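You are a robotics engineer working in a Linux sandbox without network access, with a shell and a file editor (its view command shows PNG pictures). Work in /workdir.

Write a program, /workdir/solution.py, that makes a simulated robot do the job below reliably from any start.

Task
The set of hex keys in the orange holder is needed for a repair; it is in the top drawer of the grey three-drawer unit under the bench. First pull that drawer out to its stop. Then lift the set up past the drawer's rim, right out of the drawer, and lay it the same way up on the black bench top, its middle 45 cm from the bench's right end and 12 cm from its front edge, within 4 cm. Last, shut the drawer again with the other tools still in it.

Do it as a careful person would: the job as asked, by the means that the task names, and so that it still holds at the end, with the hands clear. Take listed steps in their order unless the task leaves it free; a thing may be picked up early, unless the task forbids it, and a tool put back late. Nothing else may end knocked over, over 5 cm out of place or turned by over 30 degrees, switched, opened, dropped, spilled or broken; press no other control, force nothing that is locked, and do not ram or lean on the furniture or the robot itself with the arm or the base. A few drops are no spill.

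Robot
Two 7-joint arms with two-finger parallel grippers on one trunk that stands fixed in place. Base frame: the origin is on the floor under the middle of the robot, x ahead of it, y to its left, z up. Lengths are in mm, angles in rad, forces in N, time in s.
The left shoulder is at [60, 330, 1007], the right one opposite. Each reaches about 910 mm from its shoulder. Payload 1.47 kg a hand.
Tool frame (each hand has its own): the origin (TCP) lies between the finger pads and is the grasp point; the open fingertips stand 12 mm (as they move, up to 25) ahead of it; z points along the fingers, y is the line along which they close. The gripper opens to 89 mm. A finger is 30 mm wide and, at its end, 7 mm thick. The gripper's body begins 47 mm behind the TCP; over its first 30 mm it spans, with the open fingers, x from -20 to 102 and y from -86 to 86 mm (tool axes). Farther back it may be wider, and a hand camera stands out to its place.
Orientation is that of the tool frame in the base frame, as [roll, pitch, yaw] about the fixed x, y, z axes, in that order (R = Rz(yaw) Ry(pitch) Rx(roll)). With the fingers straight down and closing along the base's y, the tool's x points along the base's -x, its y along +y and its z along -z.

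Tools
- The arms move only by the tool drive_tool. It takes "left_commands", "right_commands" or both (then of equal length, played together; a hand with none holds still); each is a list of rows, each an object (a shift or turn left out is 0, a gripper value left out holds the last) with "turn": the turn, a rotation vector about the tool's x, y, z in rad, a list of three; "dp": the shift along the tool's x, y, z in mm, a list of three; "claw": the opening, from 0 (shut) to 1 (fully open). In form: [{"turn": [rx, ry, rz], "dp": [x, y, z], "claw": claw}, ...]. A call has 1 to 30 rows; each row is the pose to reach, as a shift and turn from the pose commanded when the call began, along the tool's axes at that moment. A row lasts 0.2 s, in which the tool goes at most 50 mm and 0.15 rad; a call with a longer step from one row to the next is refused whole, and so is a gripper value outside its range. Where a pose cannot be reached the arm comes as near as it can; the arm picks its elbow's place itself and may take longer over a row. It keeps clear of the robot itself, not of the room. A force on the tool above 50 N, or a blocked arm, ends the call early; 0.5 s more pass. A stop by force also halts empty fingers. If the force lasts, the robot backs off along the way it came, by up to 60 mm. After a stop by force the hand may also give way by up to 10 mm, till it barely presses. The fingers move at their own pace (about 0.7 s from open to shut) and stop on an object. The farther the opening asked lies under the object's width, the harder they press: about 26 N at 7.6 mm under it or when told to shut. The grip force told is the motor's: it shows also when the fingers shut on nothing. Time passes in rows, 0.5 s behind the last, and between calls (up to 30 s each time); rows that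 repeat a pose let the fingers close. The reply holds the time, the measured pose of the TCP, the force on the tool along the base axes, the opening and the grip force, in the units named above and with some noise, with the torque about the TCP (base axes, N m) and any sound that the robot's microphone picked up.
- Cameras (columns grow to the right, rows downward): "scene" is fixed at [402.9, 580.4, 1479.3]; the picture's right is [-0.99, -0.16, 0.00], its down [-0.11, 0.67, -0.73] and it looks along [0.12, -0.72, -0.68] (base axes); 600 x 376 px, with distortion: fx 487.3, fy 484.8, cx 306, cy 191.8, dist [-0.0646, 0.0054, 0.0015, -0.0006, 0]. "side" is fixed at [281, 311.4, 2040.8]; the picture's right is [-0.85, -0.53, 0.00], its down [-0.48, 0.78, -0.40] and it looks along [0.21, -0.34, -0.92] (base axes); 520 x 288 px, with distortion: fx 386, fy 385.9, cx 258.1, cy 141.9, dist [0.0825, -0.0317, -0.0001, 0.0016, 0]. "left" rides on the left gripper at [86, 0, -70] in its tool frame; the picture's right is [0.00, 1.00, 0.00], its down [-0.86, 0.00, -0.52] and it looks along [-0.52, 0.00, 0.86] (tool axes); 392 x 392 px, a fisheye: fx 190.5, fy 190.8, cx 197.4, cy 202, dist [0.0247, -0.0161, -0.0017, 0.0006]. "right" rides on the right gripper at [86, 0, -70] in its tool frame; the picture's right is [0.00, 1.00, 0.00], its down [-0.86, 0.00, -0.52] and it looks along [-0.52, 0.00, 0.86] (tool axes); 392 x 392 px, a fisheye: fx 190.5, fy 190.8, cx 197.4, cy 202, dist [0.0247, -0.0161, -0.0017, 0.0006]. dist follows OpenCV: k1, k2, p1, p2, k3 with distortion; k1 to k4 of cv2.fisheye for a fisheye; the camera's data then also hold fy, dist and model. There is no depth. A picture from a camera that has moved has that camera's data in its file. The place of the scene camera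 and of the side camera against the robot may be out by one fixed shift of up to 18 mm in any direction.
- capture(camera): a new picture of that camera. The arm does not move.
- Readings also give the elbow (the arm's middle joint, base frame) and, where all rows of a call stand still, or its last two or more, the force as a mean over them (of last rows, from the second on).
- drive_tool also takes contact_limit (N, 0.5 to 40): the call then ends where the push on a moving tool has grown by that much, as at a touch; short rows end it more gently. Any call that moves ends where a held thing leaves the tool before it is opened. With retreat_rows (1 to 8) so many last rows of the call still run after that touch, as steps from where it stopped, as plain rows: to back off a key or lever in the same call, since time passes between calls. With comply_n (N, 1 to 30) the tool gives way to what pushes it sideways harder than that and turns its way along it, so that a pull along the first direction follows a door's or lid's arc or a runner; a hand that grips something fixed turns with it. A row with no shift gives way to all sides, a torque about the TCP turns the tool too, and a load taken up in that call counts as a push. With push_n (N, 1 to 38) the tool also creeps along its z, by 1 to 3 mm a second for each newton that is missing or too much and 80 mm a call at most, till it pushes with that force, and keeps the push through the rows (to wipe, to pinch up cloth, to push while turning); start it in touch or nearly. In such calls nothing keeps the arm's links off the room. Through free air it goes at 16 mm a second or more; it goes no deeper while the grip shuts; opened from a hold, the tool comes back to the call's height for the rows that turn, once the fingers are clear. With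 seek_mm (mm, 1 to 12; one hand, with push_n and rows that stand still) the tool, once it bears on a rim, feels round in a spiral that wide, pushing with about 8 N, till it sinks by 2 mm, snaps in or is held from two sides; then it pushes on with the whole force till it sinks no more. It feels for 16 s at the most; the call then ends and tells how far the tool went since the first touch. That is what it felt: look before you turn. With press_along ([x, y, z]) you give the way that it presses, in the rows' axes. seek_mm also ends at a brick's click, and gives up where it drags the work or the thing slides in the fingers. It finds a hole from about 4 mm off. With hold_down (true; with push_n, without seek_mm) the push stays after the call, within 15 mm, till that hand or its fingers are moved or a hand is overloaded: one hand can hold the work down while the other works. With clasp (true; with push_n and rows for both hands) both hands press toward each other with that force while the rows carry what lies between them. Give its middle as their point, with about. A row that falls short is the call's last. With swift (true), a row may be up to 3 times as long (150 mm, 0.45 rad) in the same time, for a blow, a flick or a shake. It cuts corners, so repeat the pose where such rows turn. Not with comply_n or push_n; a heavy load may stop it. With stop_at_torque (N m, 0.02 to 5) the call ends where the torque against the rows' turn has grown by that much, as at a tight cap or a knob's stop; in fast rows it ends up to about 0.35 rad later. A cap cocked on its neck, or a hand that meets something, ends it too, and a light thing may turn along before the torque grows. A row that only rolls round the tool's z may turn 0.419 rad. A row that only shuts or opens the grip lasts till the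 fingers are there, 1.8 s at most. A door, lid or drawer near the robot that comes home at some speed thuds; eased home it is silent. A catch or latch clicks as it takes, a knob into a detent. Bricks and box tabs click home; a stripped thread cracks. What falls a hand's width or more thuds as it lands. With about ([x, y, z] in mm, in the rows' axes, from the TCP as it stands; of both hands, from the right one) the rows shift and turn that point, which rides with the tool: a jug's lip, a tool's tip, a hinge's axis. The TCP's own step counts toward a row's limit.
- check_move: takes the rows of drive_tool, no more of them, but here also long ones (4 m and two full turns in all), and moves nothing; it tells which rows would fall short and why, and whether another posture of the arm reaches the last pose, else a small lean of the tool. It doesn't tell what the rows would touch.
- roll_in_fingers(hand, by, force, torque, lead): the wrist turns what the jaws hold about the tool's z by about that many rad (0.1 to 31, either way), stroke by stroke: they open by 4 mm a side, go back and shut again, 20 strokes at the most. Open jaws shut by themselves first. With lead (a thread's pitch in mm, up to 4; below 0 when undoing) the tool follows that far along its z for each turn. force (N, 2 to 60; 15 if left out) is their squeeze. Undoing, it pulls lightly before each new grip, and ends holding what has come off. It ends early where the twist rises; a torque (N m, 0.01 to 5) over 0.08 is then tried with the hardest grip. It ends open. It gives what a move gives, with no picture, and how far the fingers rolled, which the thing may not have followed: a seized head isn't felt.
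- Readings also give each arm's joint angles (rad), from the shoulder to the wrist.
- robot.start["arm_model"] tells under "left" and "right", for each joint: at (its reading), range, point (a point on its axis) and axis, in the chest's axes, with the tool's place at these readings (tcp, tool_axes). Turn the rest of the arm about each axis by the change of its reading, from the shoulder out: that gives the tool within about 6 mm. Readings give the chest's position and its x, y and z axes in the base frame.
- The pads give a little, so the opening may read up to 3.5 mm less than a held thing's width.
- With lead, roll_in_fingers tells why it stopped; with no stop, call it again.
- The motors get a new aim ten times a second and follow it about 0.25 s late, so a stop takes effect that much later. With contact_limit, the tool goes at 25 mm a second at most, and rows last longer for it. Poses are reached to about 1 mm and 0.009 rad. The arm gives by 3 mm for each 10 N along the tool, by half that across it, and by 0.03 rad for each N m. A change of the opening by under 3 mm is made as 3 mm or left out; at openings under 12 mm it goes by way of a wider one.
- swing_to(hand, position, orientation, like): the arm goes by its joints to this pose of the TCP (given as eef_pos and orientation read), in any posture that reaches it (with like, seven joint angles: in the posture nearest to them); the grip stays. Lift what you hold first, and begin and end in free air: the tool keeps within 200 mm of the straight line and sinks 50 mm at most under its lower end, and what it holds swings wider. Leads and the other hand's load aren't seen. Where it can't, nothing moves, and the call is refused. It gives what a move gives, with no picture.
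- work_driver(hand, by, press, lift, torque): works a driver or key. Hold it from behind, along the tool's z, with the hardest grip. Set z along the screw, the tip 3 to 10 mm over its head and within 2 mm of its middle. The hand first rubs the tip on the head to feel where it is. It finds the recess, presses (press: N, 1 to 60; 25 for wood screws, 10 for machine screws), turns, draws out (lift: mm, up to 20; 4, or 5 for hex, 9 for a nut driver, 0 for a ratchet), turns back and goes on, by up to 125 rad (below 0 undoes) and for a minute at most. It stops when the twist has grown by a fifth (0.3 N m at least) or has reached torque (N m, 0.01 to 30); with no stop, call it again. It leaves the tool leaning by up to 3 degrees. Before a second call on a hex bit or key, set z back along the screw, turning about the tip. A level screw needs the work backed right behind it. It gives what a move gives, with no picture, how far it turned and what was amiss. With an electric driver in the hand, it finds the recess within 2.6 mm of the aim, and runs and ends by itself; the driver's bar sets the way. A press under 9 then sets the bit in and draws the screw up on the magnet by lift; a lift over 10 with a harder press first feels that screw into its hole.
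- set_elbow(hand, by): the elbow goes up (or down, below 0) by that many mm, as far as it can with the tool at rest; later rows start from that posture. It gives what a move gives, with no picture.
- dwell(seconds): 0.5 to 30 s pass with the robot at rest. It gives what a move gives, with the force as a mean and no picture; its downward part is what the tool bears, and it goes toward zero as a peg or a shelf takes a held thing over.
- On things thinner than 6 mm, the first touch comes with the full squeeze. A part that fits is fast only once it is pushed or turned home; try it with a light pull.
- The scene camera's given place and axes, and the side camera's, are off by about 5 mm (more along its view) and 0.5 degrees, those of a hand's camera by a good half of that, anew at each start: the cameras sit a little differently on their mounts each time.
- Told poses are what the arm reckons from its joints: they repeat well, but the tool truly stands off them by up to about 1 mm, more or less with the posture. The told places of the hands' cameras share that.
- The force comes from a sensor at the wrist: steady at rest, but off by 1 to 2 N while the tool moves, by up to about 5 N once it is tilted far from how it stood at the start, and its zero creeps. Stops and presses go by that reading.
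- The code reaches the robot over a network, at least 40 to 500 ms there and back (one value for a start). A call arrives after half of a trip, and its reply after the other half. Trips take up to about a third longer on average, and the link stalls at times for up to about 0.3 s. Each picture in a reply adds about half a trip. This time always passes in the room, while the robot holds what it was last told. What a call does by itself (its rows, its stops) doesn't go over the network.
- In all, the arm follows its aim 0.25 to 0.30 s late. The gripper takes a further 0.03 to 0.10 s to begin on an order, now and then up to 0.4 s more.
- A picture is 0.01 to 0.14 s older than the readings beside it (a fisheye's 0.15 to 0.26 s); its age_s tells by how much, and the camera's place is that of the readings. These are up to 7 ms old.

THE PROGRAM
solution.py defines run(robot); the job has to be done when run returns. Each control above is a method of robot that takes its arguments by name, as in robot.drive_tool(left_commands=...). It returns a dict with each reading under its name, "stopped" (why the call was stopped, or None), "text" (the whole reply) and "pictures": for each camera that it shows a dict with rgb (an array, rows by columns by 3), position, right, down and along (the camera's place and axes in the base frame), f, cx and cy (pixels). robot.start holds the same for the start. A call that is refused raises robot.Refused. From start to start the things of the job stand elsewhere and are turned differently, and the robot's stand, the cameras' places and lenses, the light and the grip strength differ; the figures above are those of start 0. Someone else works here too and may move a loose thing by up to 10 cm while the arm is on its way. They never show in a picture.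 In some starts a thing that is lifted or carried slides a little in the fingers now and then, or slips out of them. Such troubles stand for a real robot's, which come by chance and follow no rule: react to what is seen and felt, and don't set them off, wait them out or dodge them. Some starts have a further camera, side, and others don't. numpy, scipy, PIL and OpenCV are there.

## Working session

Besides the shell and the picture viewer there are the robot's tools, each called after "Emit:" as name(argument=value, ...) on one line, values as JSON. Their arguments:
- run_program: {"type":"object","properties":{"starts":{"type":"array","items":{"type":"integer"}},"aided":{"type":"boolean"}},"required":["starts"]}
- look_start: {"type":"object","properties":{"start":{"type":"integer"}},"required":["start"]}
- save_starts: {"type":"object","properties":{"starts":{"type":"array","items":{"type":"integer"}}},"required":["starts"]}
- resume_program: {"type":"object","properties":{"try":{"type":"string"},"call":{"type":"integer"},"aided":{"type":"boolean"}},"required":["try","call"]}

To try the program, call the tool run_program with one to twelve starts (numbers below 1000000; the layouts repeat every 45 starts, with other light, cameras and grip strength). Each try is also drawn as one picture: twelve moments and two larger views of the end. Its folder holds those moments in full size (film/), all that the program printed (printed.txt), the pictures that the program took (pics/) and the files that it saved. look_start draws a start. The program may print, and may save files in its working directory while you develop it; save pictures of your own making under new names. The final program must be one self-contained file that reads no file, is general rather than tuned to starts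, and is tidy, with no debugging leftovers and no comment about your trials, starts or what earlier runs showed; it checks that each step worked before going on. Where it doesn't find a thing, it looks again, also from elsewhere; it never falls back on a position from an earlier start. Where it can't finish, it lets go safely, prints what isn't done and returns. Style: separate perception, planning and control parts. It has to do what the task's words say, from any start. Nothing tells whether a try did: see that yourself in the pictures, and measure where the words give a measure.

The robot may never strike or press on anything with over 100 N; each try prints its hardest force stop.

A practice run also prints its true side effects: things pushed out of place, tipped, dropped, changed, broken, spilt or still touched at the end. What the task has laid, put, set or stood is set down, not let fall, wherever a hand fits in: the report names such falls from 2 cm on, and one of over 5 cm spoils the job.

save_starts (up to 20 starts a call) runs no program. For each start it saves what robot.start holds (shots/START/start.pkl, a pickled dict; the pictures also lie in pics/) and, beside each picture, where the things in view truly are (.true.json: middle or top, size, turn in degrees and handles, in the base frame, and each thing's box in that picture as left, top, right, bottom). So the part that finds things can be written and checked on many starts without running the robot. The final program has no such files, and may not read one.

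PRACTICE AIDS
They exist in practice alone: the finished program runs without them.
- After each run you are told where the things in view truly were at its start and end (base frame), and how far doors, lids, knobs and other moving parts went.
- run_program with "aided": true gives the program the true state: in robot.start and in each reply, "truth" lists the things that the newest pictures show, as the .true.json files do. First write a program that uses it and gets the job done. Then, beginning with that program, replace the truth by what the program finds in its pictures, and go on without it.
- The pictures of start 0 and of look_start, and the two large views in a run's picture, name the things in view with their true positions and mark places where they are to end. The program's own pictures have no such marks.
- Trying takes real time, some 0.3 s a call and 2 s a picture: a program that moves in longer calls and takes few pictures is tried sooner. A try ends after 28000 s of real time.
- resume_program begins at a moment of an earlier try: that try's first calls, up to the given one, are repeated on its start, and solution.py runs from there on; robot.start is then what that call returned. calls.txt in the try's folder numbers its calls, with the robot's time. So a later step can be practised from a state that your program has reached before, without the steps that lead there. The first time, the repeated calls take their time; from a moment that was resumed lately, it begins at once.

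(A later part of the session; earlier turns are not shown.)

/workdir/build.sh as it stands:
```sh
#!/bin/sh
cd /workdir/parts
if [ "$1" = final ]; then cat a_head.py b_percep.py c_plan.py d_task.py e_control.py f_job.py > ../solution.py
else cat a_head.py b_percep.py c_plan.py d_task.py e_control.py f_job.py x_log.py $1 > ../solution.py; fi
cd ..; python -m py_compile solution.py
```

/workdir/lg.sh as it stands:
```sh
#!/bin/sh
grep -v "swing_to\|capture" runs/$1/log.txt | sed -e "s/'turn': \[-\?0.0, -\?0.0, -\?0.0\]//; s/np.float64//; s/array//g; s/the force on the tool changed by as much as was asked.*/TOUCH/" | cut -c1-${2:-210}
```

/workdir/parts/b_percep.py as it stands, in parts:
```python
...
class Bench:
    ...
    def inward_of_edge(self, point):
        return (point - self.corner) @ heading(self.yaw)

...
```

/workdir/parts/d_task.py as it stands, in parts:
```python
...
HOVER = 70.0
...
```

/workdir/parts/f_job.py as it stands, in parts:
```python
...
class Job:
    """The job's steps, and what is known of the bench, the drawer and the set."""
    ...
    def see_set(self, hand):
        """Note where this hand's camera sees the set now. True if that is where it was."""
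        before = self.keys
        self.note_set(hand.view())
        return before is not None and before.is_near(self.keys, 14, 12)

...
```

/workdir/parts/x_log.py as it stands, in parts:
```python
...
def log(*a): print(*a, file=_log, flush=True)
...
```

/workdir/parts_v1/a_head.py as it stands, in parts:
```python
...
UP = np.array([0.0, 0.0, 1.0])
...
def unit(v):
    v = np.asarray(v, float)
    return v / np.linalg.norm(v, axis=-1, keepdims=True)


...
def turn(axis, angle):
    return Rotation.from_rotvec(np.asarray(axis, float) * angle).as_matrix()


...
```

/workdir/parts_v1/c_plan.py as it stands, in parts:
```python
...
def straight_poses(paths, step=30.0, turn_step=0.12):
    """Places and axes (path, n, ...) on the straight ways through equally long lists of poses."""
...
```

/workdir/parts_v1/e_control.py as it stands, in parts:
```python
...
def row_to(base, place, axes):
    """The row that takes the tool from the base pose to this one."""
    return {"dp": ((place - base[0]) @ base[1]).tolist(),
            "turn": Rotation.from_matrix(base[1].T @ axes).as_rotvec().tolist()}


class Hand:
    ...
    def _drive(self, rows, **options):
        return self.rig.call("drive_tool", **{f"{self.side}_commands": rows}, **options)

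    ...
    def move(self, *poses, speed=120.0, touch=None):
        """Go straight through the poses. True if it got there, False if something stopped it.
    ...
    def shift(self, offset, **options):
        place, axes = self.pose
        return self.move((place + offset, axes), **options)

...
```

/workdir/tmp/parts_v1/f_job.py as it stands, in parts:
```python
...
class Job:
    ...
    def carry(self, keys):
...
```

```bash
cd /workdir && ./lg.sh 020_start34 200 | sed -e 's/KeySet(foot=//; s/drive_tool //'
```

```text
== locate_set out 455
  >> find_set [0] ([624.9,  41.9, 537. ]), yaw=(2.9559105204504714), roll=-1) {'centre': [621.0, 42.0, 555.0], 'yaw': -11.0, 'tilt': 90}
== locate_set out 455
  >> find_set [1] ([624.3,  44. , 537. ]), yaw=(2.9353074788003846), roll=-1) {'centre': [621.0, 42.0, 555.0], 'yaw': -11.0, 'tilt': 90}
9 135.6 left 1 {'claw': 0.52}  p [610.4, 61.4, 626.7] F [-0.3, 0.1, 0.3] T [-0.01, -0.03, 0.02] o 45.9 0.2  
13 check_move left every row is in reach
== take_set tilt 0 along 0 tip -1 swivel -18 cost 0.1 site [448. -69. 537.] out 455
  >> find_set [2] ([624.2,  41.6, 537. ]), yaw=(2.952180689610636), roll=1) {'centre': [621.0, 42.0, 555.0], 'yaw': -11.0, 'tilt': 90}
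16 142.2 left 1 {'dp': [0.67, 1.67, -0.27], 'turn': [0.0, 0.0, -0.02]}  p [624.7, 42.3, 650.0] F [0.2, 0.2, -0.2] T [-0.03, 0.03, 0.0] o 45.9 0.0  
17 145.7 left 3 {'dp': [-0.36, 1.14, 71.22], 'turn': [-0.01, 0.0, 0.0]} 5 p [623.8, 41.7, 578.3] F [0.3, 0.2, 0.2] T [-0.02, 0.04, 0.01] o 45.9 0.0  
  >> find_set [3] ([622.8,  41.7, 537. ]), yaw=(2.9467522189841953), roll=1) {'centre': [621.0, 42.0, 555.0], 'yaw': -11.0, 'tilt': 90}
20 149.8 left 5 {'claw': 0.0}  p [623.7, 41.8, 578.4] F [-0.1, 0.4, 0.4] T [-0.03, 0.08, 0.02] o 28.0 20.8  
== bring_set tilt 0 along 0 tip -1 swivel -18 cost 0.1 site [448. -69. 537.] out 455
21 151.2 left 3 {'dp': [0.68, 0.25, -50.37], }  p [625.1, 41.8, 628.4] F [0.2, 0.0, -1.9] T [0.0, 0.02, 0.0] o 28.0 20.6  
22 153.2 left 6 {'dp': [-92.3, 85.3, 0.13], 'turn': [0.0, 0.0, 0.1]}  p [517.4, -25.8, 628.1] F [0.4, -0.3, -1.8] T [0.02, 0.06, 0.0] o 28.0 20.9  
23 154.8 left 4 {'dp': [-53.72, 61.62, -0.56], 'turn': [-0.0, 0.0, 0.16]}  p [448.6, -68.2, 628.7] F [0.2, 0.3, -2.0] T [-0.05, 0.02, 0.0] o 28.0 21.4  
24 158.1 left 9 {'dp': [2.47, -35.92, 18.12], 'turn': [-0.87, -0.04, 0.07]}  p [467.1, -37.2, 609.6] F [0.3, -0.1, -0.7] T [0.15, -0.06, -0.02] o 28.0 21.2  
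25 159.7 left 1 {'dp': [-0.68, -15.92, 13.73], 'turn': [-0.01, 0.0, -0.01]} 4 p [465.6, -37.5, 588.7] F [0.0, -0.2, -0.9] T [0.15, -0.06, 0.0] o 28.0 20.9  
26 162.8 left 22 {'dp': [0.37, -26.88, 21.05], 'turn': [0.01, -0.01, -0.0]} 4 p [466.5, -37.5, 573.8] F [0.2, 0.2, 1.4] T [0.15, -0.03, -0.02] o 28.0 20.9 stopped in row 13 (left hand): TOU
27 163.8 left 1 {'claw': 0.39}  p [466.5, -37.2, 573.7] F [0.3, 0.3, 0.8] T [0.11, -0.05, -0.02] o 34.7 0.4  
28 166.5 left 10 {'dp': [0.05, -19.29, -22.98], } 6 p [481.6, -10.9, 573.4] F [0.0, -0.1, 0.8] T [0.09, -0.05, -0.01] o 34.4 0.0  
29 167.8 left 3 {'dp': [-0.07, 53.62, -45.0], }  p [481.7, -10.9, 643.7] F [0.2, -0.2, 0.9] T [0.11, -0.04, -0.03] o 34.4 0.0  
30 168.9 left 1 {'claw': 0.52}  p [481.4, -10.9, 643.4] F [0.2, -0.3, 0.9] T [0.11, -0.03, -0.03] o 46.5 0.0  
  >> find_set [4] ([463.5, -41. , 537. ]), yaw=(2.6278536241130293), roll=0) {'centre': [460.0, -40.0, 551.0], 'yaw': -30.0, 'tilt': 0}
35 180.0 left 1 {'claw': 0.61}  p [476.0, -48.4, 641.2] F [-0.5, 0.1, 0.4] T [0.0, -0.03, 0.01] o 54.3 0.1  
36 check_move left every row is in reach
== take_set tilt 35 along 22 tip 0 swivel 4 cost 1.8 site [842.5  52.3 798. ] out 455
  >> find_set [5] ([462.2, -40.9, 537. ]), yaw=(2.6276041310020024), roll=0) {'centre': [460.0, -40.0, 551.0], 'yaw': -30.0, 'tilt': 0}
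39 182.7 left 1 {'dp': [-0.78, 0.22, -0.88], }  p [474.9, -47.6, 641.4] F [-0.5, 0.1, 0.3] T [0.03, -0.06, 0.04] o 54.3 0.1  
40 186.2 left 3 {'dp': [-39.94, 0.29, 57.4], } 5 p [475.2, -49.2, 571.7] F [-0.7, 0.0, 0.2] T [0.01, -0.08, 0.04] o 54.3 0.1  
  >> find_set [6] ([462. , -41.9, 537. ]), yaw=(2.649387816697374), roll=0) {'centre': [460.0, -40.0, 551.0], 'yaw': -30.0, 'tilt': 0}
43 190.1 left 5 {'claw': 0.0}  p [474.9, -49.1, 571.7] F [-0.5, -0.1, 0.3] T [0.0, -0.15, 0.03] o 36.1 20.6  
== bring_set tilt 35 along 22 tip 0 swivel 4 cost 1.8 site [842.5  52.3 798. ] out 455
44 192.1 left 6 {'dp': [74.02, -0.75, -106.6], }  p [474.9, -46.7, 701.1] F [-0.7, 0.2, -1.7] T [-0.04, -0.11, 0.03] o 36.1 21.0  
45 193.9 left 6 {'dp': [47.18, -75.17, -90.84], 'turn': [0.02, -0.0, -0.02]}  p [499.2, 26.1, 802.4] F [-0.7, 0.1, -1.9] T [-0.03, -0.12, 0.03] o 36.1 21.3  
46 195.8 left 6 {'dp': [121.64, -76.9, 4.78], 'turn': [0.02, -0.0, -0.03]}  p [625.6, 44.5, 869.3] F [-1.0, -0.1, -1.3] T [0.0, -0.11, 0.04] o 36.1 21.1  
47 199.2 left 10 {'dp': [168.53, -102.46, 118.49], 'turn': [0.01, 0.0, -0.01]}  p [856.2, 47.1, 869.5] F [-0.6, 0.2, -1.6] T [-0.03, -0.08, 0.01] o 36.1 20.6  
48 200.9 left 1 {'dp': [-13.23, 1.14, 18.84], } 4 p [855.9, 46.7, 845.6] F [-0.5, 0.0, -1.8] T [0.0, -0.08, 0.03] o 36.1 21.6  
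49 203.1 left 21 {'dp': [-18.92, 0.69, 27.19], } 4 p [855.7, 46.7, 839.1] F [-0.5, -0.3, -1.6] T [0.03, -0.09, 0.06] o 36.1 20.4 stopped in row 8 (left hand): TOUCH
50 205.2 left 1 {'claw': 0.61}  p [856.1, 46.4, 839.2] F [-0.8, 0.1, 0.3] T [0.0, -0.09, 0.03] o 53.5 0.0  
51 206.6 left 3 {'dp': [40.56, -0.2, -57.05], }  p [856.7, 47.6, 909.7] F [-0.7, 0.3, 0.7] T [-0.03, -0.05, 0.0] o 53.5 0.0  
  >> find_set [7] ([841.8,  53.1, 798. ]), yaw=(2.7250704189820794), roll=0) {'centre': [840.0, 54.0, 814.0], 'yaw': -25.0, 'tilt': 0}
```

View /workdir/runs/020_start34/film.png

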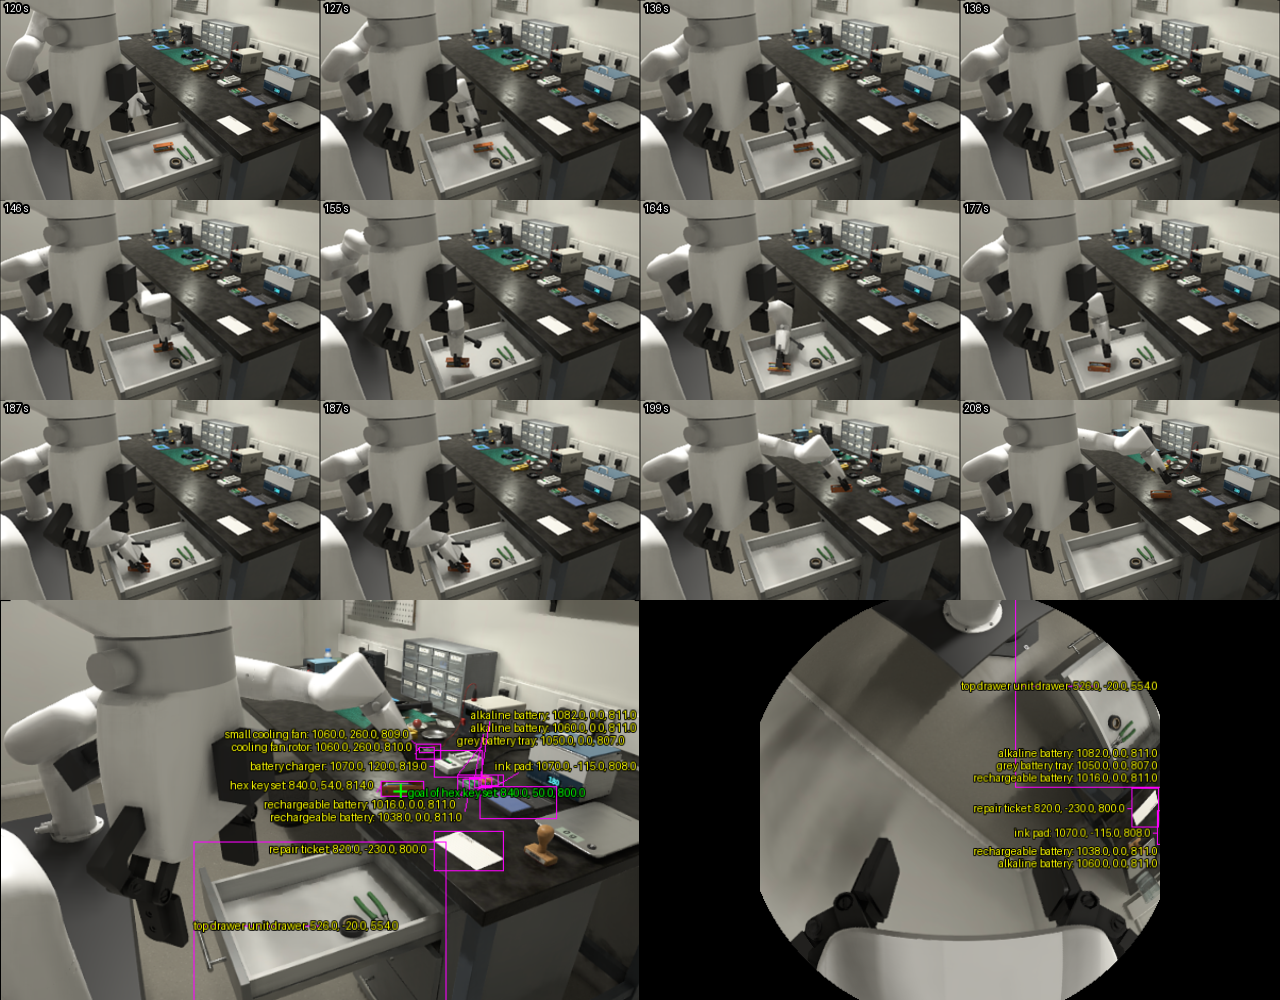

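```bash
cd /workdir && cat > parts/x_drop.py <<'E'

_b0 = Job.bring_set; _state = {'drops': 0, 'wrong': 0}
def _bring(s, hand, carry):
    if carry.site[2] < 700 or _state['drops'] >= 1: return _b0(s, hand, carry)
    _state['drops'] += 1
    rng = np.random.default_rng(int(abs(s.bench.corner.sum()) * 1000))
    _state['wrong'] = rng.random() < 0.4
    s.keys, s.handled = None, True
    P, R = straight_poses([carry.poses[2:6]], 12.0, 0.05); P, R = P[0], R[0]
    x = np.array([s.bench.inward_of_edge(p) for p in P]); want = rng.uniform(-260, -20)
    i = max(int(np.argmin(np.abs(x - want))), 8); angle = rng.choice([-1, 1]) * rng.uniform(0.25, 0.75)
    def rolled(k):
        forward = unit(np.cross(R[k][:, 1], UP)); return P[k], turn(forward, angle) @ R[k]
    hand.move(carry.poses[2]); hand.move(*[(P[k], R[k]) for k in range(2, i - 4, 3)], (P[i - 4], R[i - 4])); hand.move(rolled(i - 4))
    base = hand.pose
    hand._drive([dict(row_to(base, *rolled(k)), claw=0.6) for k in (i - 2, i, i + 2)])
    log('== DROPPED at', round(x[i]), 'angle', round(np.degrees(angle)), 'wrong', _state['wrong'])
    hand.move((P[i + 2], R[i + 2])); hand.shift(HOVER * UP); s.see_set(hand)
Job.bring_set = _bring
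_r0 = righting_options
def righting_options(bench, drawer, keys, model):
    if _state['wrong'] and keys.roll % 2:
        _state['wrong'] = 0; return _r0(bench, drawer, keys, replace(model, roll=2))
    return _r0(bench, drawer, keys, model)
E
./build.sh x_drop.py; cat > sm.py <<'E'
import sys,glob,re
for d in sorted(glob.glob(f'runs/{sys.argv[1]}_start*')):
    L=open(d+'/log.txt').read().splitlines(); out=[]; on=False; F=0
    for l in L:
        m=re.search(r' F \[([^\]]*)\]',l)
        if m: F=max(F,sum(float(x)**2 for x in m[1].split(','))**.5)
        if 'DROPPED' in l: on=True; out.append(l[3:])
        if 'held thing left' in l and 'claw' not in l: on=True; out.append('SLIP')
        if not on: continue
        if 'find_set' in l:
            r=re.search(r'roll=(-?\d)',l); t=re.search(r"'tilt': (\d+)",l); z=re.search(r"'centre': \[[^,]*,[^,]*, (\d+)",l)
            out.append(f"{r[1] if r else 'x'}/{t[1] if t else '?'}"+('' if not z or int(z[1]) in(551,555,814) else f'z{z[1]}'))
        elif l.startswith('== bring_set'): out.append('ROLL' if 'tip 0' not in l else 'CARRY')
        elif l.startswith('== take_set'): out.append('take')
        elif l.startswith(('== regrips','== nudge')): out.append(l.split()[1])
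        elif 'REFUSED' in l: out.append('REFUSED')
    print(d[5:],'F%.0f'%F,' '.join(out))
E
```

```text
(no output)
```

Emit:
run_program(starts=[46,48,49,53,55,57,60,62,65,68], aided=true)

```text
start 46: the program ran to its end; ended at 240 s after 138 calls; force stops 0; side effects: none; picture: runs/021_start46/film.png
truly, at the start (base frame, mm): top drawer unit drawer middle [981.0, -120.0, 554.0], slid to 0.0 (shut 0.0, open 455.0); right bench end top [870.0, -250.0, 800.0], turned -90.0 degrees
truly, at the end (base frame, mm): top drawer unit drawer middle [981.0, -120.0, 554.0], slid to 0.0 (shut 0.0, open 455.0); hex key set middle [827.0, -50.0, 814.0], turned -163.0 degrees; right bench end top [870.0, -250.0, 800.0], turned -90.0 degrees
truly, parts that move: top drawer unit drawer slides from 0 (shut) to 455 (open) mm: 0 at the start, 0 to 455 on the way, 0 at the end; kitchen scale tare button slides from 0 (shut) to 2 (open) mm: -0 at the start, -0 to -0 on the way, -0 at the end; charge button slides from 0 (shut) to 2 (open) mm: -0 at the start, -0 to -0 on the way, -0 at the end; middle drawer unit drawer slides from 0 (shut) to 455 (open) mm: 0 at the start, 0 to 0 on the way, 0 at the end; cooling fan rotor turns from 0 (shut) to 360 (open) degrees: -0 at the start, -0 to -0 on the way, -0 at the end; battery test button slides from 0 (shut) to 2 (open) mm: -0 at the start, -0 to -0 on the way, -0 at the end
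Done: the set lies on the bench and the drawer is shut.
sb gtd gtd ls ts bs ls ts bs gtd gtd lad ls

start 48: the program ran to its end; ended at 273 s after 164 calls; force stops 0; side effects: none; picture: runs/021_start48/film.png
truly, at the start (base frame, mm): top drawer unit drawer middle [981.0, -20.0, 554.0], slid to 0.0 (shut 0.0, open 455.0); right bench end top [870.0, -150.0, 800.0], turned -90.0 degrees
truly, at the end (base frame, mm): top drawer unit drawer middle [981.0, -20.0, 554.0], slid to 0.0 (shut 0.0, open 455.0); hex key set middle [836.0, 49.0, 814.0], turned 130.0 degrees; right bench end top [870.0, -150.0, 800.0], turned -90.0 degrees
truly, parts that move: top drawer unit drawer slides from 0 (shut) to 455 (open) mm: 0 at the start, 0 to 455 on the way, 0 at the end; kitchen scale tare button slides from 0 (shut) to 2 (open) mm: -0 at the start, -0 to -0 on the way, -0 at the end; middle drawer unit drawer slides from 0 (shut) to 455 (open) mm: 0 at the start, 0 to 0 on the way, 0 at the end; charge button slides from 0 (shut) to 2 (open) mm: -0 at the start, -0 to -0 on the way, -0 at the end; cooling fan rotor turns from 0 (shut) to 360 (open) degrees: -0 at the start, -0 to -0 on the way, -0 at the end; right charger contact slides from 0 (shut) to 3 (open) mm: -0 at the start, -0 to -0 on the way, -0 at the end; left charger contact slides from 0 (shut) to 3 (open) mm: -0 at the start, -0 to -0 on the way, -0 at the end
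Done: the set lies on the bench and the drawer is shut.
sb gtd gtd ls ts bs ls ts bs ts bs gtd gtd lad ls

start 49: the program ran to its end; ended at 341 s after 181 calls; force stops 0; side effects: none; picture: runs/021_start49/film.png
truly, at the start (base frame, mm): top drawer unit drawer middle [931.0, -70.0, 554.0], slid to 0.0 (shut 0.0, open 455.0); right bench end top [820.0, -200.0, 800.0], turned -90.0 degrees; repair ticket middle [770.0, -280.0, 800.0], turned -85.0 degrees
truly, at the end (base frame, mm): top drawer unit drawer middle [931.0, -70.0, 554.0], slid to 0.0 (shut 0.0, open 455.0); hex key set middle [793.0, 2.0, 814.0], turned -130.0 degrees; right bench end top [820.0, -200.0, 800.0], turned -90.0 degrees
truly, parts that move: top drawer unit drawer slides from 0 (shut) to 455 (open) mm: 0 at the start, 0 to 455 on the way, 0 at the end; kitchen scale tare button slides from 0 (shut) to 2 (open) mm: -0 at the start, -0 to -0 on the way, -0 at the end; charge button slides from 0 (shut) to 2 (open) mm: -0 at the start, -0 to -0 on the way, -0 at the end; cooling fan rotor turns from 0 (shut) to 360 (open) degrees: -0 at the start, -0 to -0 on the way, -0 at the end; middle drawer unit drawer slides from 0 (shut) to 455 (open) mm: 0 at the start, 0 to 0 on the way, 0 at the end; left charger contact slides from 0 (shut) to 3 (open) mm: -0 at the start, -0 to -0 on the way, -0 at the end; ultrasonic start button slides from 0 (shut) to 2 (open) mm: -0 at the start, -0 to -0 on the way, -0 at the end; right charger contact slides from 0 (shut) to 3 (open) mm: -0 at the start, -0 to -0 on the way, -0 at the end
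Done: the set lies on the bench and the drawer is shut.
sb gtd gtd ls ts bs ls ts bs ts bs ts bs gtd gtd lad ls

start 53: the program ran to its end; ended at 307 s after 168 calls; force stops 0; side effects: none; picture: runs/021_start53/film.png
truly, at the start (base frame, mm): top drawer unit drawer middle [779.0, 680.0, 554.0], slid to 0.0 (shut 0.0, open 455.0); right bench end top [792.0, 509.0, 800.0], turned -45.0 degrees
truly, at the end (base frame, mm): top drawer unit drawer middle [779.0, 680.0, 554.0], slid to 0.0 (shut 0.0, open 455.0); hex key set middle [636.0, 626.0, 814.0], turned -30.0 degrees; right bench end top [792.0, 509.0, 800.0], turned -45.0 degrees
truly, parts that move: top drawer unit drawer slides from 0 (shut) to 455 (open) mm: 0 at the start, 0 to 455 on the way, 0 at the end; kitchen scale tare button slides from 0 (shut) to 2 (open) mm: -0 at the start, -0 to -0 on the way, -0 at the end; charge button slides from 0 (shut) to 2 (open) mm: -0 at the start, -0 to -0 on the way, -0 at the end; middle drawer unit drawer slides from 0 (shut) to 455 (open) mm: 0 at the start, 0 to 0 on the way, 0 at the end; cooling fan rotor turns from 0 (shut) to 360 (open) degrees: -0 at the start, -0 to -0 on the way, -0 at the end; right charger contact slides from 0 (shut) to 3 (open) mm: -0 at the start, -0 to -0 on the way, -0 at the end; left charger contact slides from 0 (shut) to 3 (open) mm: -0 at the start, -0 to -0 on the way, -0 at the end; ultrasonic start button slides from 0 (shut) to 2 (open) mm: -0 at the start, -0 to -0 on the way, -0 at the end
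Done: the set lies on the bench and the drawer is shut.
sb gtd gtd ls ts bs ls ts ts bs gtd gtd lad ls

start 55: the program ran to its end; ended at 743 s after 403 calls; force stops 0; side effects: none; picture: runs/021_start55/film.png
truly, at the start (base frame, mm): top drawer unit drawer middle [931.0, -120.0, 554.0], slid to 0.0 (shut 0.0, open 455.0); right bench end top [820.0, -250.0, 800.0], turned -90.0 degrees; repair ticket middle [770.0, -330.0, 800.0], turned -85.0 degrees; rubber stamp middle [880.0, -420.0, 839.0], turned -90.0 degrees
truly, at the end (base frame, mm): top drawer unit drawer middle [931.0, -120.0, 554.0], slid to 0.0 (shut 0.0, open 455.0); hex key set middle [788.0, -45.0, 814.0], turned 25.0 degrees; right bench end top [820.0, -250.0, 800.0], turned -90.0 degrees
truly, parts that move: top drawer unit drawer slides from 0 (shut) to 455 (open) mm: 0 at the start, 0 to 455 on the way, 0 at the end; kitchen scale tare button slides from 0 (shut) to 2 (open) mm: -0 at the start, -0 to -0 on the way, -0 at the end; middle drawer unit drawer slides from 0 (shut) to 455 (open) mm: 0 at the start, 0 to 0 on the way, 0 at the end; charge button slides from 0 (shut) to 2 (open) mm: -0 at the start, -0 to -0 on the way, -0 at the end; cooling fan rotor turns from 0 (shut) to 360 (open) degrees: -0 at the start, -0 to -0 on the way, -0 at the end; right charger contact slides from 0 (shut) to 3 (open) mm: -0 at the start, -0 to -0 on the way, -0 at the end; left charger contact slides from 0 (shut) to 3 (open) mm: -0 at the start, -0 to -0 on the way, -0 at the end
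Done: the set lies on the bench and the drawer is shut.
sb gtd gtd ls ts bs ls ts bs ls ts bs ls r ns ls ts bs ls ts bs ls ts bs ls ts bs ls ts bs ls ts bs ls ts bs ts bs gtd gtd lad ls

start 57: the program ran to its end; ended at 323 s after 178 calls; force stops 0; side effects: none; picture: runs/021_start57/film.png
truly, at the start (base frame, mm): top drawer unit drawer middle [708.0, 609.0, 554.0], slid to 0.0 (shut 0.0, open 455.0); right bench end top [721.0, 439.0, 800.0], turned -45.0 degrees; charge button middle [664.0, 736.0, 825.0], slid to -0.0 (shut 0.0, open 2.0); rechargeable battery middle [718.0, 648.0, 811.0], turned -45.0 degrees; cooling fan rotor middle [565.0, 863.0, 810.0], turned to -0.0 degrees (shut 0.0, open 360.0); battery charger middle [671.0, 771.0, 819.0], turned -45.0 degrees; small cooling fan middle [565.0, 863.0, 809.0], turned -45.0 degrees; rechargeable battery middle [734.0, 663.0, 811.0], turned -45.0 degrees; battery test button middle [432.0, 928.0, 819.0], slid to -0.0 (shut 0.0, open 2.0)
truly, at the end (base frame, mm): top drawer unit drawer middle [708.0, 609.0, 554.0], slid to 0.0 (shut 0.0, open 455.0); hex key set middle [559.0, 562.0, 814.0], turned -110.0 degrees; right bench end top [721.0, 439.0, 800.0], turned -45.0 degrees
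truly, parts that move: top drawer unit drawer slides from 0 (shut) to 455 (open) mm: 0 at the start, 0 to 455 on the way, 0 at the end; charge button slides from 0 (shut) to 2 (open) mm: -0 at the start, -0 to -0 on the way, -0 at the end; cooling fan rotor turns from 0 (shut) to 360 (open) degrees: -0 at the start, -0 to -0 on the way, -0 at the end; battery test button slides from 0 (shut) to 2 (open) mm: -0 at the start, -0 to -0 on the way, -0 at the end; kitchen scale tare button slides from 0 (shut) to 2 (open) mm: -0 at the start, -0 to -0 on the way, -0 at the end; middle drawer unit drawer slides from 0 (shut) to 455 (open) mm: 0 at the start, 0 to 0 on the way, 0 at the end; right charger contact slides from 0 (shut) to 3 (open) mm: -0 at the start, -0 to -0 on the way, -0 at the end; left charger contact slides from 0 (shut) to 3 (open) mm: -0 at the start, -0 to -0 on the way, -0 at the end
Done: the set lies on the bench and the drawer is shut.
sb gtd gtd ls ts bs ls ts bs ts bs gtd gtd lad ls

start 60: the program ran to its end; ended at 260 s after 98 calls; force stops 0; side effects: hex key set was dropped, not set down; hex key set was let fall 28 cm into its place; picture: runs/021_start60/film.png
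truly, at the start (base frame, mm): top drawer unit drawer middle [715.0, -319.0, 554.0], slid to 0.0 (shut 0.0, open 455.0); right bench end top [545.0, -332.0, 800.0], turned -135.0 degrees; repair ticket middle [453.0, -353.0, 800.0], turned -130.0 degrees; rechargeable battery middle [754.0, -329.0, 811.0], turned -135.0 degrees; rechargeable battery middle [769.0, -345.0, 811.0], turned -135.0 degrees; ink pad middle [711.0, -449.0, 808.0], turned -135.0 degrees; grey battery tray middle [778.0, -353.0, 807.0], turned -45.0 degrees; alkaline battery middle [785.0, -360.0, 811.0], turned -135.0 degrees; rubber stamp middle [467.0, -495.0, 839.0], turned -135.0 degrees; alkaline battery middle [800.0, -376.0, 811.0], turned -135.0 degrees; charge button middle [842.0, -276.0, 825.0], slid to -0.0 (shut 0.0, open 2.0); battery charger middle [877.0, -283.0, 819.0], turned -135.0 degrees; kitchen scale tare button middle [516.0, -593.0, 819.0], slid to -0.0 (shut 0.0, open 2.0); kitchen scale middle [615.0, -615.0, 809.0], turned -135.0 degrees; ultrasonic start button middle [771.0, -573.0, 830.0], slid to -0.0 (shut 0.0, open 2.0); ultrasonic bath lid middle [854.0, -571.0, 925.0], turned to -0.0 degrees (shut 0.0, open 105.0)
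truly, at the end (base frame, mm): top drawer unit drawer middle [393.0, 3.0, 554.0], slid to 454.9 (shut 0.0, open 455.0); hex key set middle [620.0, -89.0, 551.0], turned -175.0 degrees; right bench end top [545.0, -332.0, 800.0], turned -135.0 degrees; rubber stamp middle [467.0, -495.0, 839.0], turned -135.0 degrees; kitchen scale tare button middle [516.0, -593.0, 819.0], slid to -0.0 (shut 0.0, open 2.0); repair ticket middle [453.0, -353.0, 800.0], turned -130.0 degrees
truly, parts that move: top drawer unit drawer slides from 0 (shut) to 455 (open) mm: 0 at the start, 0 to 455 on the way, 454.9 at the end; charge button slides from 0 (shut) to 2 (open) mm: -0 at the start, -0 to -0 on the way, -0 at the end; kitchen scale tare button slides from 0 (shut) to 2 (open) mm: -0 at the start, -0 to -0 on the way, -0 at the end; ultrasonic start button slides from 0 (shut) to 2 (open) mm: -0 at the start, -0 to -0 on the way, -0 at the end; ultrasonic bath lid turns from 0 (shut) to 105 (open) degrees: -0 at the start, -0 to -0 on the way, -0 at the end; middle drawer unit drawer slides from 0 (shut) to 455 (open) mm: 0 at the start, 0 to 0 on the way, 0 at the end; cooling fan rotor turns from 0 (shut) to 360 (open) degrees: -0 at the start, -0 to -0 on the way, -0 at the end
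Stopped: no arm gets the set to its place. Not done: laying the set on the bench, shutting the drawer, making sure of how the set lies, getting the hands clear.
sb gtd gtd ls ts bs ls ls r ls r ls r

start 62: the program ran to its end; ended at 284 s after 135 calls; force stops 0; side effects: none; picture: runs/021_start62/film.png
truly, at the start (base frame, mm): top drawer unit drawer middle [931.0, -20.0, 554.0], slid to 0.0 (shut 0.0, open 455.0); right bench end top [820.0, -150.0, 800.0], turned -90.0 degrees; repair ticket middle [770.0, -230.0, 800.0], turned -85.0 degrees; rubber stamp middle [880.0, -320.0, 839.0], turned -90.0 degrees
truly, at the end (base frame, mm): top drawer unit drawer middle [931.0, -20.0, 554.0], slid to 0.0 (shut 0.0, open 455.0); hex key set middle [789.0, 55.0, 814.0], turned -130.0 degrees; right bench end top [820.0, -150.0, 800.0], turned -90.0 degrees
truly, parts that move: top drawer unit drawer slides from 0 (shut) to 455 (open) mm: 0 at the start, 0 to 455 on the way, 0 at the end; kitchen scale tare button slides from 0 (shut) to 2 (open) mm: -0 at the start, -0 to -0 on the way, -0 at the end; middle drawer unit drawer slides from 0 (shut) to 455 (open) mm: 0 at the start, 0 to 0 on the way, 0 at the end; charge button slides from 0 (shut) to 2 (open) mm: -0 at the start, -0 to -0 on the way, -0 at the end; cooling fan rotor turns from 0 (shut) to 360 (open) degrees: -0 at the start, -0 to -0 on the way, -0 at the end; right charger contact slides from 0 (shut) to 3 (open) mm: -0 at the start, -0 to -0 on the way, -0 at the end; left charger contact slides from 0 (shut) to 3 (open) mm: -0 at the start, -0 to -0 on the way, -0 at the end; battery test button slides from 0 (shut) to 2 (open) mm: -0 at the start,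 -0 to -0 on the way, -0 at the end
Done: the set lies on the bench and the drawer is shut.
sb gtd gtd ls ts bs ls ts bs gtd gtd lad ls

start 65: the program ran to its end; ended at 136 s after 70 calls; force stops 0; side effects: none; picture: runs/021_start65/film.png
truly, at the start (base frame, mm): top drawer unit drawer middle [981.0, -120.0, 554.0], slid to 0.0 (shut 0.0, open 455.0); right bench end top [870.0, -250.0, 800.0], turned -90.0 degrees
truly, at the end (base frame, mm): top drawer unit drawer middle [526.0, -120.0, 554.0], slid to 455.0 (shut 0.0, open 455.0); hex key set middle [483.0, -62.0, 551.0], turned 32.0 degrees; right bench end top [870.0, -250.0, 800.0], turned -90.0 degrees
truly, parts that move: top drawer unit drawer slides from 0 (shut) to 455 (open) mm: 0 at the start, 0 to 455 on the way, 455 at the end; kitchen scale tare button slides from 0 (shut) to 2 (open) mm: -0 at the start, -0 to -0 on the way, -0 at the end; charge button slides from 0 (shut) to 2 (open) mm: -0 at the start, -0 to -0 on the way, -0 at the end; middle drawer unit drawer slides from 0 (shut) to 455 (open) mm: 0 at the start, 0 to 0 on the way, 0 at the end
Stopped: row 1 steps farther than a row can; nothing moved. Not done: laying the set on the bench, shutting the drawer, making sure of how the set lies, getting the hands clear.
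sb gtd gtd ls ts bs

start 68: the program ran to its end; ended at 314 s after 172 calls; force stops 0; side effects: none; picture: runs/021_start68/film.png
truly, at the start (base frame, mm): top drawer unit drawer middle [1031.0, -20.0, 554.0], slid to 0.0 (shut 0.0, open 455.0); right bench end top [920.0, -150.0, 800.0], turned -90.0 degrees
truly, at the end (base frame, mm): top drawer unit drawer middle [1031.0, -20.0, 554.0], slid to 0.0 (shut 0.0, open 455.0); hex key set middle [890.0, 53.0, 814.0], turned 155.0 degrees; right bench end top [920.0, -150.0, 800.0], turned -90.0 degrees
truly, parts that move: top drawer unit drawer slides from 0 (shut) to 455 (open) mm: 0 at the start, 0 to 455 on the way, 0 at the end; kitchen scale tare button slides from 0 (shut) to 2 (open) mm: -0 at the start, -0 to -0 on the way, -0 at the end; middle drawer unit drawer slides from 0 (shut) to 455 (open) mm: 0 at the start, 0 to 0 on the way, 0 at the end; charge button slides from 0 (shut) to 2 (open) mm: -0 at the start, -0 to -0 on the way, -0 at the end; cooling fan rotor turns from 0 (shut) to 360 (open) degrees: -0 at the start, -0 to -0 on the way, -0 at the end; battery test button slides from 0 (shut) to 2 (open) mm: -0 at the start, -0 to -0 on the way, -0 at the end
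Done: the set lies on the bench and the drawer is shut.
sb gtd gtd ls ts bs ls r ts bs ts bs gtd gtd lad ls
```

```bash
cd /workdir && python sm.py 021; ./lg.sh 021_start55 190 | sed -e 's/KeySet(foot=//; s/drive_tool //' | sed -n '/DROPPED/,$p' | grep -v check_move | cut -c1-175 | head -78; ./lg.sh 021_start60 190 | sed -n '/DROPPED/,$p' | grep "find_set" | head -3;  ./lg.sh 021_start65 220 | tail -5
```

```text
021_start46 F6 DROPPED at -81 angle 19 wrong False x/0 0/0 take 0/0 0/0 CARRY SLIP 0/0 0/0
021_start48 F11 DROPPED at -169 angle -35 wrong False 1/90 1/90 take 1/90 1/90 ROLL 0/0 take 0/0 0/0 CARRY 0/0 0/0
021_start49 F7 DROPPED at -68 angle 25 wrong False 1/90 1/90 take 1/90 1/90 ROLL 0/0 take 0/0 0/0 CARRY SLIP 0/0 take 0/0 0/0 CARRY 0/0 0/0
021_start53 F9 SLIP DROPPED at -225 angle 23 wrong True x/0 0/0 take 0/0 0/0 0/0 take 0/0 0/0 CARRY 0/0 0/0
021_start55 F7 SLIP DROPPED at -133 angle 25 wrong False x/0 0/0 take 0/0 0/0 CARRY SLIP x/0 0/0 take 0/0 0/0 CARRY SLIP 1/90 -1/90 regrips nudge_set 1/90 1/90 -1/90 take 1/90 1/90 ROLL SLIP 1/90 -1/90 take 1/90 1/90 ROLL SLIP 2/180 2/180 take 2/180 2/180 ROLL SLIP 2/180 2/180 take 2/180 2/180 ROLL SLIP 2/180 2/180 take 2/180 2/180 ROLL SLIP 2/180 2/180 take 2/180 2/180 ROLL 1/90 1/90 take 1/90 1/90 ROLL 0/0 take 0/0 0/0 CARRY 0/0 0/0
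021_start57 F9 DROPPED at -64 angle 31 wrong False 1/90 1/90 take 1/90 -1/90 ROLL 0/0 take 0/0 0/0 CARRY 0/0 0/0
021_start60 F6 DROPPED at -30 angle 26 wrong False x/180 2/180 2/180 regrips 2/180 regrips 2/180 regrips
021_start62 F6 DROPPED at -150 angle -19 wrong True x/0 0/0 take 0/0 0/0 CARRY 0/0 0/0
021_start65 F5 SLIP REFUSED
021_start68 F7 DROPPED at -198 angle -37 wrong False x/0 0/0 regrips take 0/0 0/0 CARRY 0/0 take 0/0 0/0 CARRY 0/0 0/0
== DROPPED at -133 angle 25 wrong False
73 137.8 right 5 {'dp': [0.72, -0.0, -0.39], 'turn': [0.36, 0.0, 0.25]}  p [545.0, -54.6, 866.2] F [-0.4, 0.6, 0.6] T [-0.11, -0.06, -0.01] o 53.3 0.1  
74 139.2 right 3 {'dp': [40.04, -0.21, -57.42], }  p [544.7, -55.2, 935.5] F [-0.2, 0.4, 0.4] T [-0.06, -0.03, 0.0] o 53.3 0.0  
  >> find_set [9] None {'centre': [514.0, -63.0, 551.0], 'yaw': -62.0, 'tilt': 0}
== locate_set out 453.9
78 144.0 right 1 {'claw': 1.0}  p [466.1, -156.8, 733.8] F [-0.3, 0.5, 0.4] T [-0.09, -0.04, 0.01] o 88.9 0.1  
  >> find_set [10] ([512.8, -62.9, 535.6]), yaw=(2.065048730548235), roll=0) {'centre': [514.0, -63.0, 551.0], 'yaw': -62.0, 'tilt': 0}
81 156.3 right 1 {'claw': 0.61}  p [466.1, -156.8, 733.8] F [-0.4, 0.3, 0.2] T [-0.05, -0.05, -0.01] o 54.1 0.0  
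== take_set tilt 20 along 0 tip 0 swivel -93 cost 0.8 site [786.4 -45.7 801.5] out 453.9
  >> find_set [11] ([514.7, -64.2, 535.6]), yaw=(2.079861802273241), roll=0) {'centre': [514.0, -63.0, 551.0], 'yaw': -62.0, 'tilt': 0}
86 161.1 right 1 {'dp': [-1.99, 1.11, -0.97], 'turn': [0.01, -0.0, -0.01]}  p [517.1, -68.1, 639.4] F [-0.5, 0.3, 0.4] T [-0.06, -0.08, 0.0] o 54.1 0.0  
87 164.7 right 3 {'dp': [-23.91, -0.21, 65.66], } 5 p [516.6, -68.5, 569.5] F [-0.4, 0.4, 0.3] T [-0.07, -0.06, 0.0] o 54.1 0.0  
  >> find_set [12] ([515.3, -63.8, 535.6]), yaw=(2.0640797187894626), roll=0) {'centre': [514.0, -63.0, 551.0], 'yaw': -62.0, 'tilt': 0}
90 168.7 right 5 {'claw': 0.0}  p [516.9, -68.6, 570.0] F [-0.4, 0.6, 0.9] T [-0.09, -0.09, 0.0] o 35.9 22.0  
== bring_set tilt 20 along 0 tip 0 swivel -93 cost 0.8 site [786.4 -45.7 801.5] out 453.9
91 170.7 right 6 {'dp': [43.88, 0.09, -121.87], 'turn': [-0.0, 0.01, 0.0]}  p [516.0, -68.8, 699.2] F [-0.6, 0.3, -1.5] T [-0.08, -0.1, -0.01] o 35.9 21.7  
92 172.7 right 6 {'dp': [72.91, -74.6, -86.84], 'turn': [-0.17, 0.0, 0.46]}  p [432.1, -71.6, 806.3] F [-0.6, 0.7, -1.5] T [-0.12, -0.07, -0.02] o 35.9 22.3  
93 174.6 right 9 {'dp': [41.4, 121.13, -54.79], 'turn': [-0.29, -0.0, 0.77]}  p [500.9, -58.1, 842.4] F [-0.5, 0.3, 0.4] T [-0.05, -0.06, -0.02] o 0.0 17.8 stopped in row 6 (r
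94 176.0 right 1 {'claw': 0.61}  p [500.9, -58.3, 842.3] F [-0.5, 0.2, 0.2] T [-0.03, -0.08, -0.03] o 54.3 0.1  
95 177.4 right 3 {'dp': [24.07, -0.03, -65.73], }  p [500.5, -58.0, 913.0] F [-0.4, 0.5, 0.2] T [-0.08, -0.05, -0.03] o 54.1 0.1  
  >> find_set [13] None {'centre': [496.0, -22.0, 551.0], 'yaw': -85.0, 'tilt': 0}
== locate_set out 453.9
100 183.8 right 1 {'claw': 1.0}  p [465.7, -157.1, 734.2] F [-0.2, 0.3, 0.4] T [-0.06, -0.04, 0.01] o 88.9 0.1  
  >> find_set [14] ([493.8, -20.8, 535.6]), yaw=(1.6840723903817791), roll=0) {'centre': [496.0, -22.0, 551.0], 'yaw': -85.0, 'tilt': 0}
103 194.6 right 1 {'claw': 0.61}  p [465.7, -157.1, 734.2] F [-0.2, 0.5, 0.3] T [-0.08, -0.03, 0.01] o 54.1 0.0  
== take_set tilt 35 along 0 tip 0 swivel -46 cost 1.1 site [786.4 -45.7 801.5] out 453.9
  >> find_set [15] ([494.8, -23.4, 535.6]), yaw=(1.6579358941539573), roll=0) {'centre': [496.0, -22.0, 551.0], 'yaw': -85.0, 'tilt': 0}
108 199.2 right 1 {'dp': [-1.89, 0.34, -1.9], 'turn': [-0.02, -0.0, 0.02]}  p [495.3, -31.1, 641.2] F [-0.4, 0.3, 0.4] T [-0.06, -0.05, -0.02] o 54.1 0.1  
109 202.9 right 3 {'dp': [-40.56, 0.14, 58.43], } 5 p [494.6, -30.3, 569.0] F [-0.4, 0.3, 0.4] T [-0.05, -0.05, -0.01] o 54.1 0.2  
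  >> find_set [16] ([495.6, -23.2, 535.6]), yaw=(1.6680352516924288), roll=0) {'centre': [496.0, -22.0, 551.0], 'yaw': -85.0, 'tilt': 0}
112 206.6 right 5 {'claw': 0.0}  p [495.1, -30.7, 569.5] F [-0.1, 0.2, 0.4] T [0.0, -0.06, -0.02] o 35.9 21.6  
== bring_set tilt 35 along 0 tip 0 swivel -46 cost 1.1 site [786.4 -45.7 801.5] out 453.9
113 208.5 right 6 {'dp': [74.81, 0.37, -107.01], }  p [494.7, -30.7, 699.8] F [-0.4, 0.6, 0.3] T [-0.09, -0.05, -0.02] o 0.0 18.1 stopped in row 6 (right hand): the held thing
114 209.9 right 1 {'claw': 0.61}  p [494.8, -31.0, 700.2] F [-0.3, 0.5, 0.2] T [-0.07, -0.04, -0.02] o 54.1 0.1  
115 211.3 right 3 {'dp': [40.16, 0.02, -57.34], }  p [494.3, -31.1, 769.3] F [-0.3, 0.5, 0.1] T [-0.07, -0.04, -0.01] o 54.1 0.1  
  >> find_set [17] ([483.8, -20.7, 535.6]), yaw=(1.1088889420065722), roll=1) {'centre': [485.0, -19.0, 555.0], 'yaw': -117.0, 'tilt': 90}
== locate_set out 453.9
120 217.9 right 1 {'claw': 1.0}  p [491.0, -51.8, 621.7] F [-0.4, 0.4, 0.4] T [-0.07, -0.07, -0.01] o 88.9 0.2  
  >> find_set [18] ([481.5, -15.7, 535.6]), yaw=(1.1086827036122937), roll=-1) {'centre': [485.0, -19.0, 555.0], 'yaw': -117.0, 'tilt': 90}
== regrips out 453.9
123 250.9 right 1 {'claw': 0.45}  p [491.0, -51.8, 621.7] F [0.0, 0.3, 0.3] T [-0.05, -0.01, 0.01] o 39.5 0.1  
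== nudge_set out 453.9
  >> find_set [19] ([484.1, -15.1, 535.6]), yaw=(1.1169780029756964), roll=1) {'centre': [485.0, -19.0, 555.0], 'yaw': -117.0, 'tilt': 90}
129 259.0 right 3 {'dp': [2.82, -1.85, 55.91], } 4 p [484.9, -15.4, 609.5] F [-0.1, 0.2, 0.1] T [-0.02, -0.01, 0.0] o 39.5 0.0  
130 262.0 right 22 {'dp': [-0.77, 0.03, 34.02], } 4 p [485.0, -15.2, 596.8] F [-0.2, 0.1, 0.6] T [-0.02, -0.01, -0.01] o 39.5 0.3 stopped in row 11 (right hand): TOUCH
131 268.8 right 30 {'dp': [13.74, 32.72, -0.01], }  p [483.7, -46.8, 596.9] F [-0.4, 2.7, 6.7] T [0.06, 0.09, -0.02] o 40.3 1.1  
132 270.3 right 3 {'dp': [0.21, -0.6, -70.0], }  p [482.2, -50.2, 663.2] F [0.0, 0.3, 0.4] T [-0.05, 0.0, -0.01] o 39.5 0.1  
  >> find_set [20] ([482.1, -48.5, 535.6]), yaw=(1.1083819465833888), roll=1) {'centre': [484.0, -52.0, 555.0], 'yaw': -117.0, 'tilt': 90}
== locate_set out 453.9
136 274.9 right 1 {'claw': 1.0}  p [495.6, -52.1, 628.0] F [-0.2, 0.2, 0.0] T [-0.03, -0.03, 0.0] o 88.9 0.0  
  >> find_set [21] ([480.4, -47.6, 535.6]), yaw=(1.1200534528986785), roll=-1) {'centre': [484.0, -52.0, 555.0], 'yaw': -117.0, 'tilt': 90}
139 284.6 right 1 {'claw': 0.52}  p [495.6, -52.1, 628.0] F [-0.4, 0.3, 0.0] T [-0.03, -0.05, 0.0] o 46.0 0.1  
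== take_set tilt 0 along 0 tip 1 swivel -34 cost 0.8 site [394.5 -70.8 535.6] out 453.9
  >> find_set [22] ([481.7, -52.5, 535.6]), yaw=(1.0972278071780488), roll=1) {'centre': [484.0, -52.0, 555.0], 'yaw': -117.0, 'tilt': 90}
145 291.0 right 1 {'dp': [-4.01, 3.0, 0.13], 'turn': [-0.0, 0.0, 0.02]}  p [481.3, -53.0, 647.6] F [-0.1, 0.1, 0.1] T [-0.01, 0.0, 0.0] o 46.0 0.0  
146 294.6 right 3 {'dp': [0.34, -0.22, 70.23], 'turn': [0.01, -0.0, 0.0]} 5 p [481.7, -52.5, 577.1] F [-0.3, 0.0, 0.0] T [0.01, -0.03, 0.0] o 46.0 0.0  
  >> find_set [23] ([481.1, -55. , 535.6]), yaw=(1.0977870734558972), roll=1) {'centre': [484.0, -52.0, 555.0], 'yaw': -117.0, 'tilt': 90}
149 298.4 right 5 {'claw': 0.0}  p [481.7, -52.6, 577.2] F [-0.5, -0.5, 0.4] T [0.05, -0.08, 0.0] o 28.1 21.8  
== bring_set tilt 0 along 0 tip 1 swivel -34 cost 0.8 site [394.5 -70.8 535.6] out 453.9
150 299.9 right 3 {'dp': [-0.02, -0.08, -50.17], }  p [481.3, -51.8, 627.2] F [-0.3, 0.2, 0.0] T [-0.02, -0.05, -0.01] o 0.0 18.1 stopped in row 3 (right hand): the held thing
151 301.3 right 1 {'claw': 0.39}  p [481.2, -51.9, 627.0] F [-0.4, 0.0, 0.0] T [0.0, -0.06, -0.01] o 34.8 0.0  
152 304.1 right 10 {'dp': [-16.09, 25.32, -0.13], } 6 p [497.1, -77.9, 627.2] F [-0.2, 0.1, -0.2] T [-0.02, -0.02, -0.01] o 34.8 0.0  
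153 305.5 right 3 {'dp': [-0.07, -0.39, -70.0], }  p [496.2, -78.7, 697.0] F [-0.5, -0.3, -0.2] T [0.05, -0.07, -0.01] o 34.8 0.1  
154 306.7 right 1 {'claw': 0.52}  p [496.3, -78.3, 697.0] F [-0.3, 0.0, -0.1] T [0.0, -0.04, -0.01] o 46.0 0.1  
  >> find_set [24] ([479.5, -48.5, 535.6]), yaw=(1.108897410981986), roll=1) {'centre': [482.0, -48.0, 555.0], 'yaw': -116.0, 'tilt': 90}
== locate_set out 453.9
158 311.5 right 1 {'claw': 1.0}  p [486.5, -78.9, 622.0] F [-0.2, 0.2, 0.1] T [-0.02, -0.03, -0.01] o 88.9 0.0  
  >> find_set [25] ([478.1, -44.5, 535.6]), yaw=(1.127923123441248), roll=-1) {'centre': [482.0, -48.0, 555.0], 'yaw': -116.0, 'tilt': 90}
161 320.8 right 1 {'claw': 0.52}  p [486.5, -78.9, 622.0] F [-0.2, 0.1, 0.2] T [-0.01, -0.02, -0.01] o 46.0 0.1  
== take_set tilt 20 along 0 tip 1 swivel -4 cost 1.1 site [394.5 -70.8 535.6] out 453.9
  >> find_set [26] ([481.3, -49.4, 535.6]), yaw=(1.1135043909267075), roll=1) {'centre': [482.0, -48.0, 555.0], 'yaw': -116.0, 'tilt': 90}
166 325.3 right 1 {'dp': [-2.99, 5.04, -1.08], 'turn': [-0.0, 0.0, 0.01]}  p [479.6, -52.9, 650.8] F [-0.2, 0.1, 0.0] T [-0.01, -0.03, -0.02] o 46.0 0.1  
167 328.9 right 3 {'dp': [-24.31, -0.08, 65.43], } 5 p [478.6, -53.5, 581.0] F [-0.2, 0.0, -0.1] T [0.0, -0.04, -0.01] o 46.0 0.0  
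  >> find_set [27] ([481.4, -49.2, 535.6]), yaw=(1.1099011139920467), roll=1) {'centre': [482.0, -48.0, 555.0], 'yaw': -116.0, 'tilt': 90}
170 333.5 right 5 {'claw': 0.0}  p [478.9, -53.8, 581.3] F [0.2, 0.3, -0.1] T [-0.04, 0.02, -0.01] o 28.1 21.9  
== bring_set tilt 20 along 0 tip 1 swivel -4 cost 1.1 site [394.5 -70.8 535.6] out 453.9
171 334.9 right 3 {'dp': [17.66, -0.08, -46.46], 'turn': [-0.0, -0.0, -0.01]}  p [479.2, -53.8, 631.3] F [-0.1, 0.2, -1.9] T [-0.04, -0.01, -0.02] o 28.1 22.0  
172 337.1 right 3 {'dp': [-32.1, -41.21, -11.41], 'turn': [-0.0, 0.0, 0.02]}  p [427.3, -65.0, 630.2] F [-0.2, 0.3, -1.9] T [-0.04, -0.03, -0.03] o 28.1 21.9  
  >> find_set [9] None {'centre': [620.0, -89.0, 551.0], 'yaw': -175.0, 'tilt': 180}
  >> find_set [10] KeySet(foot=([623.1, -89.4, 534.9]), yaw=(0.14011823550337316), roll=2) {'centre': [620.0, -89.0, 551.0], 'yaw': -175.0, 'tilt': 180}
  >> find_set [11] KeySet(foot=([626.5, -87.7, 534.9]), yaw=(0.1020125178110972), roll=2) {'centre': [620.0, -89.0, 551.0], 'yaw': -175.0, 'tilt': 180}
63 123.4 drive_tool right 6 {'dp': [67.81, 27.56, -78.27], 'turn': [-0.04, 0.0, 0.06]}  p [483.3, -73.6, 805.7] F [-0.1, -0.2, -1.5] T [-0.02, 0.06, 0.02] o 36.1 27.1  
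64 125.1 drive_tool right 6 {'dp': [0.48, 1.22, -0.63], 'turn': [0.42, -0.0, 0.29]}  p [484.3, -75.1, 806.9] F [0.1, -0.1, -0.1] T [0.0, 0.03, 0.02] o 0.0 22.0 stopped in row 4 (right hand): the held thing left the tool;
65 drive_tool REFUSED row 1 steps farther than a row can; nothing moved
66 126.9 drive_tool right 1 {'claw': 0.23}  p [484.2, -75.0, 806.9] F [-0.1, -0.1, -0.2] T [0.01, 0.01, 0.01] o 20.0 0.1  
67 129.6 drive_tool right 2 {'dp': [0.0, -0.0, -45.0], } 8 p [469.1, -98.9, 842.4] F [0.0, -0.1, -0.1] T [0.0, 0.03, 0.01] o 20.0 0.0  
```

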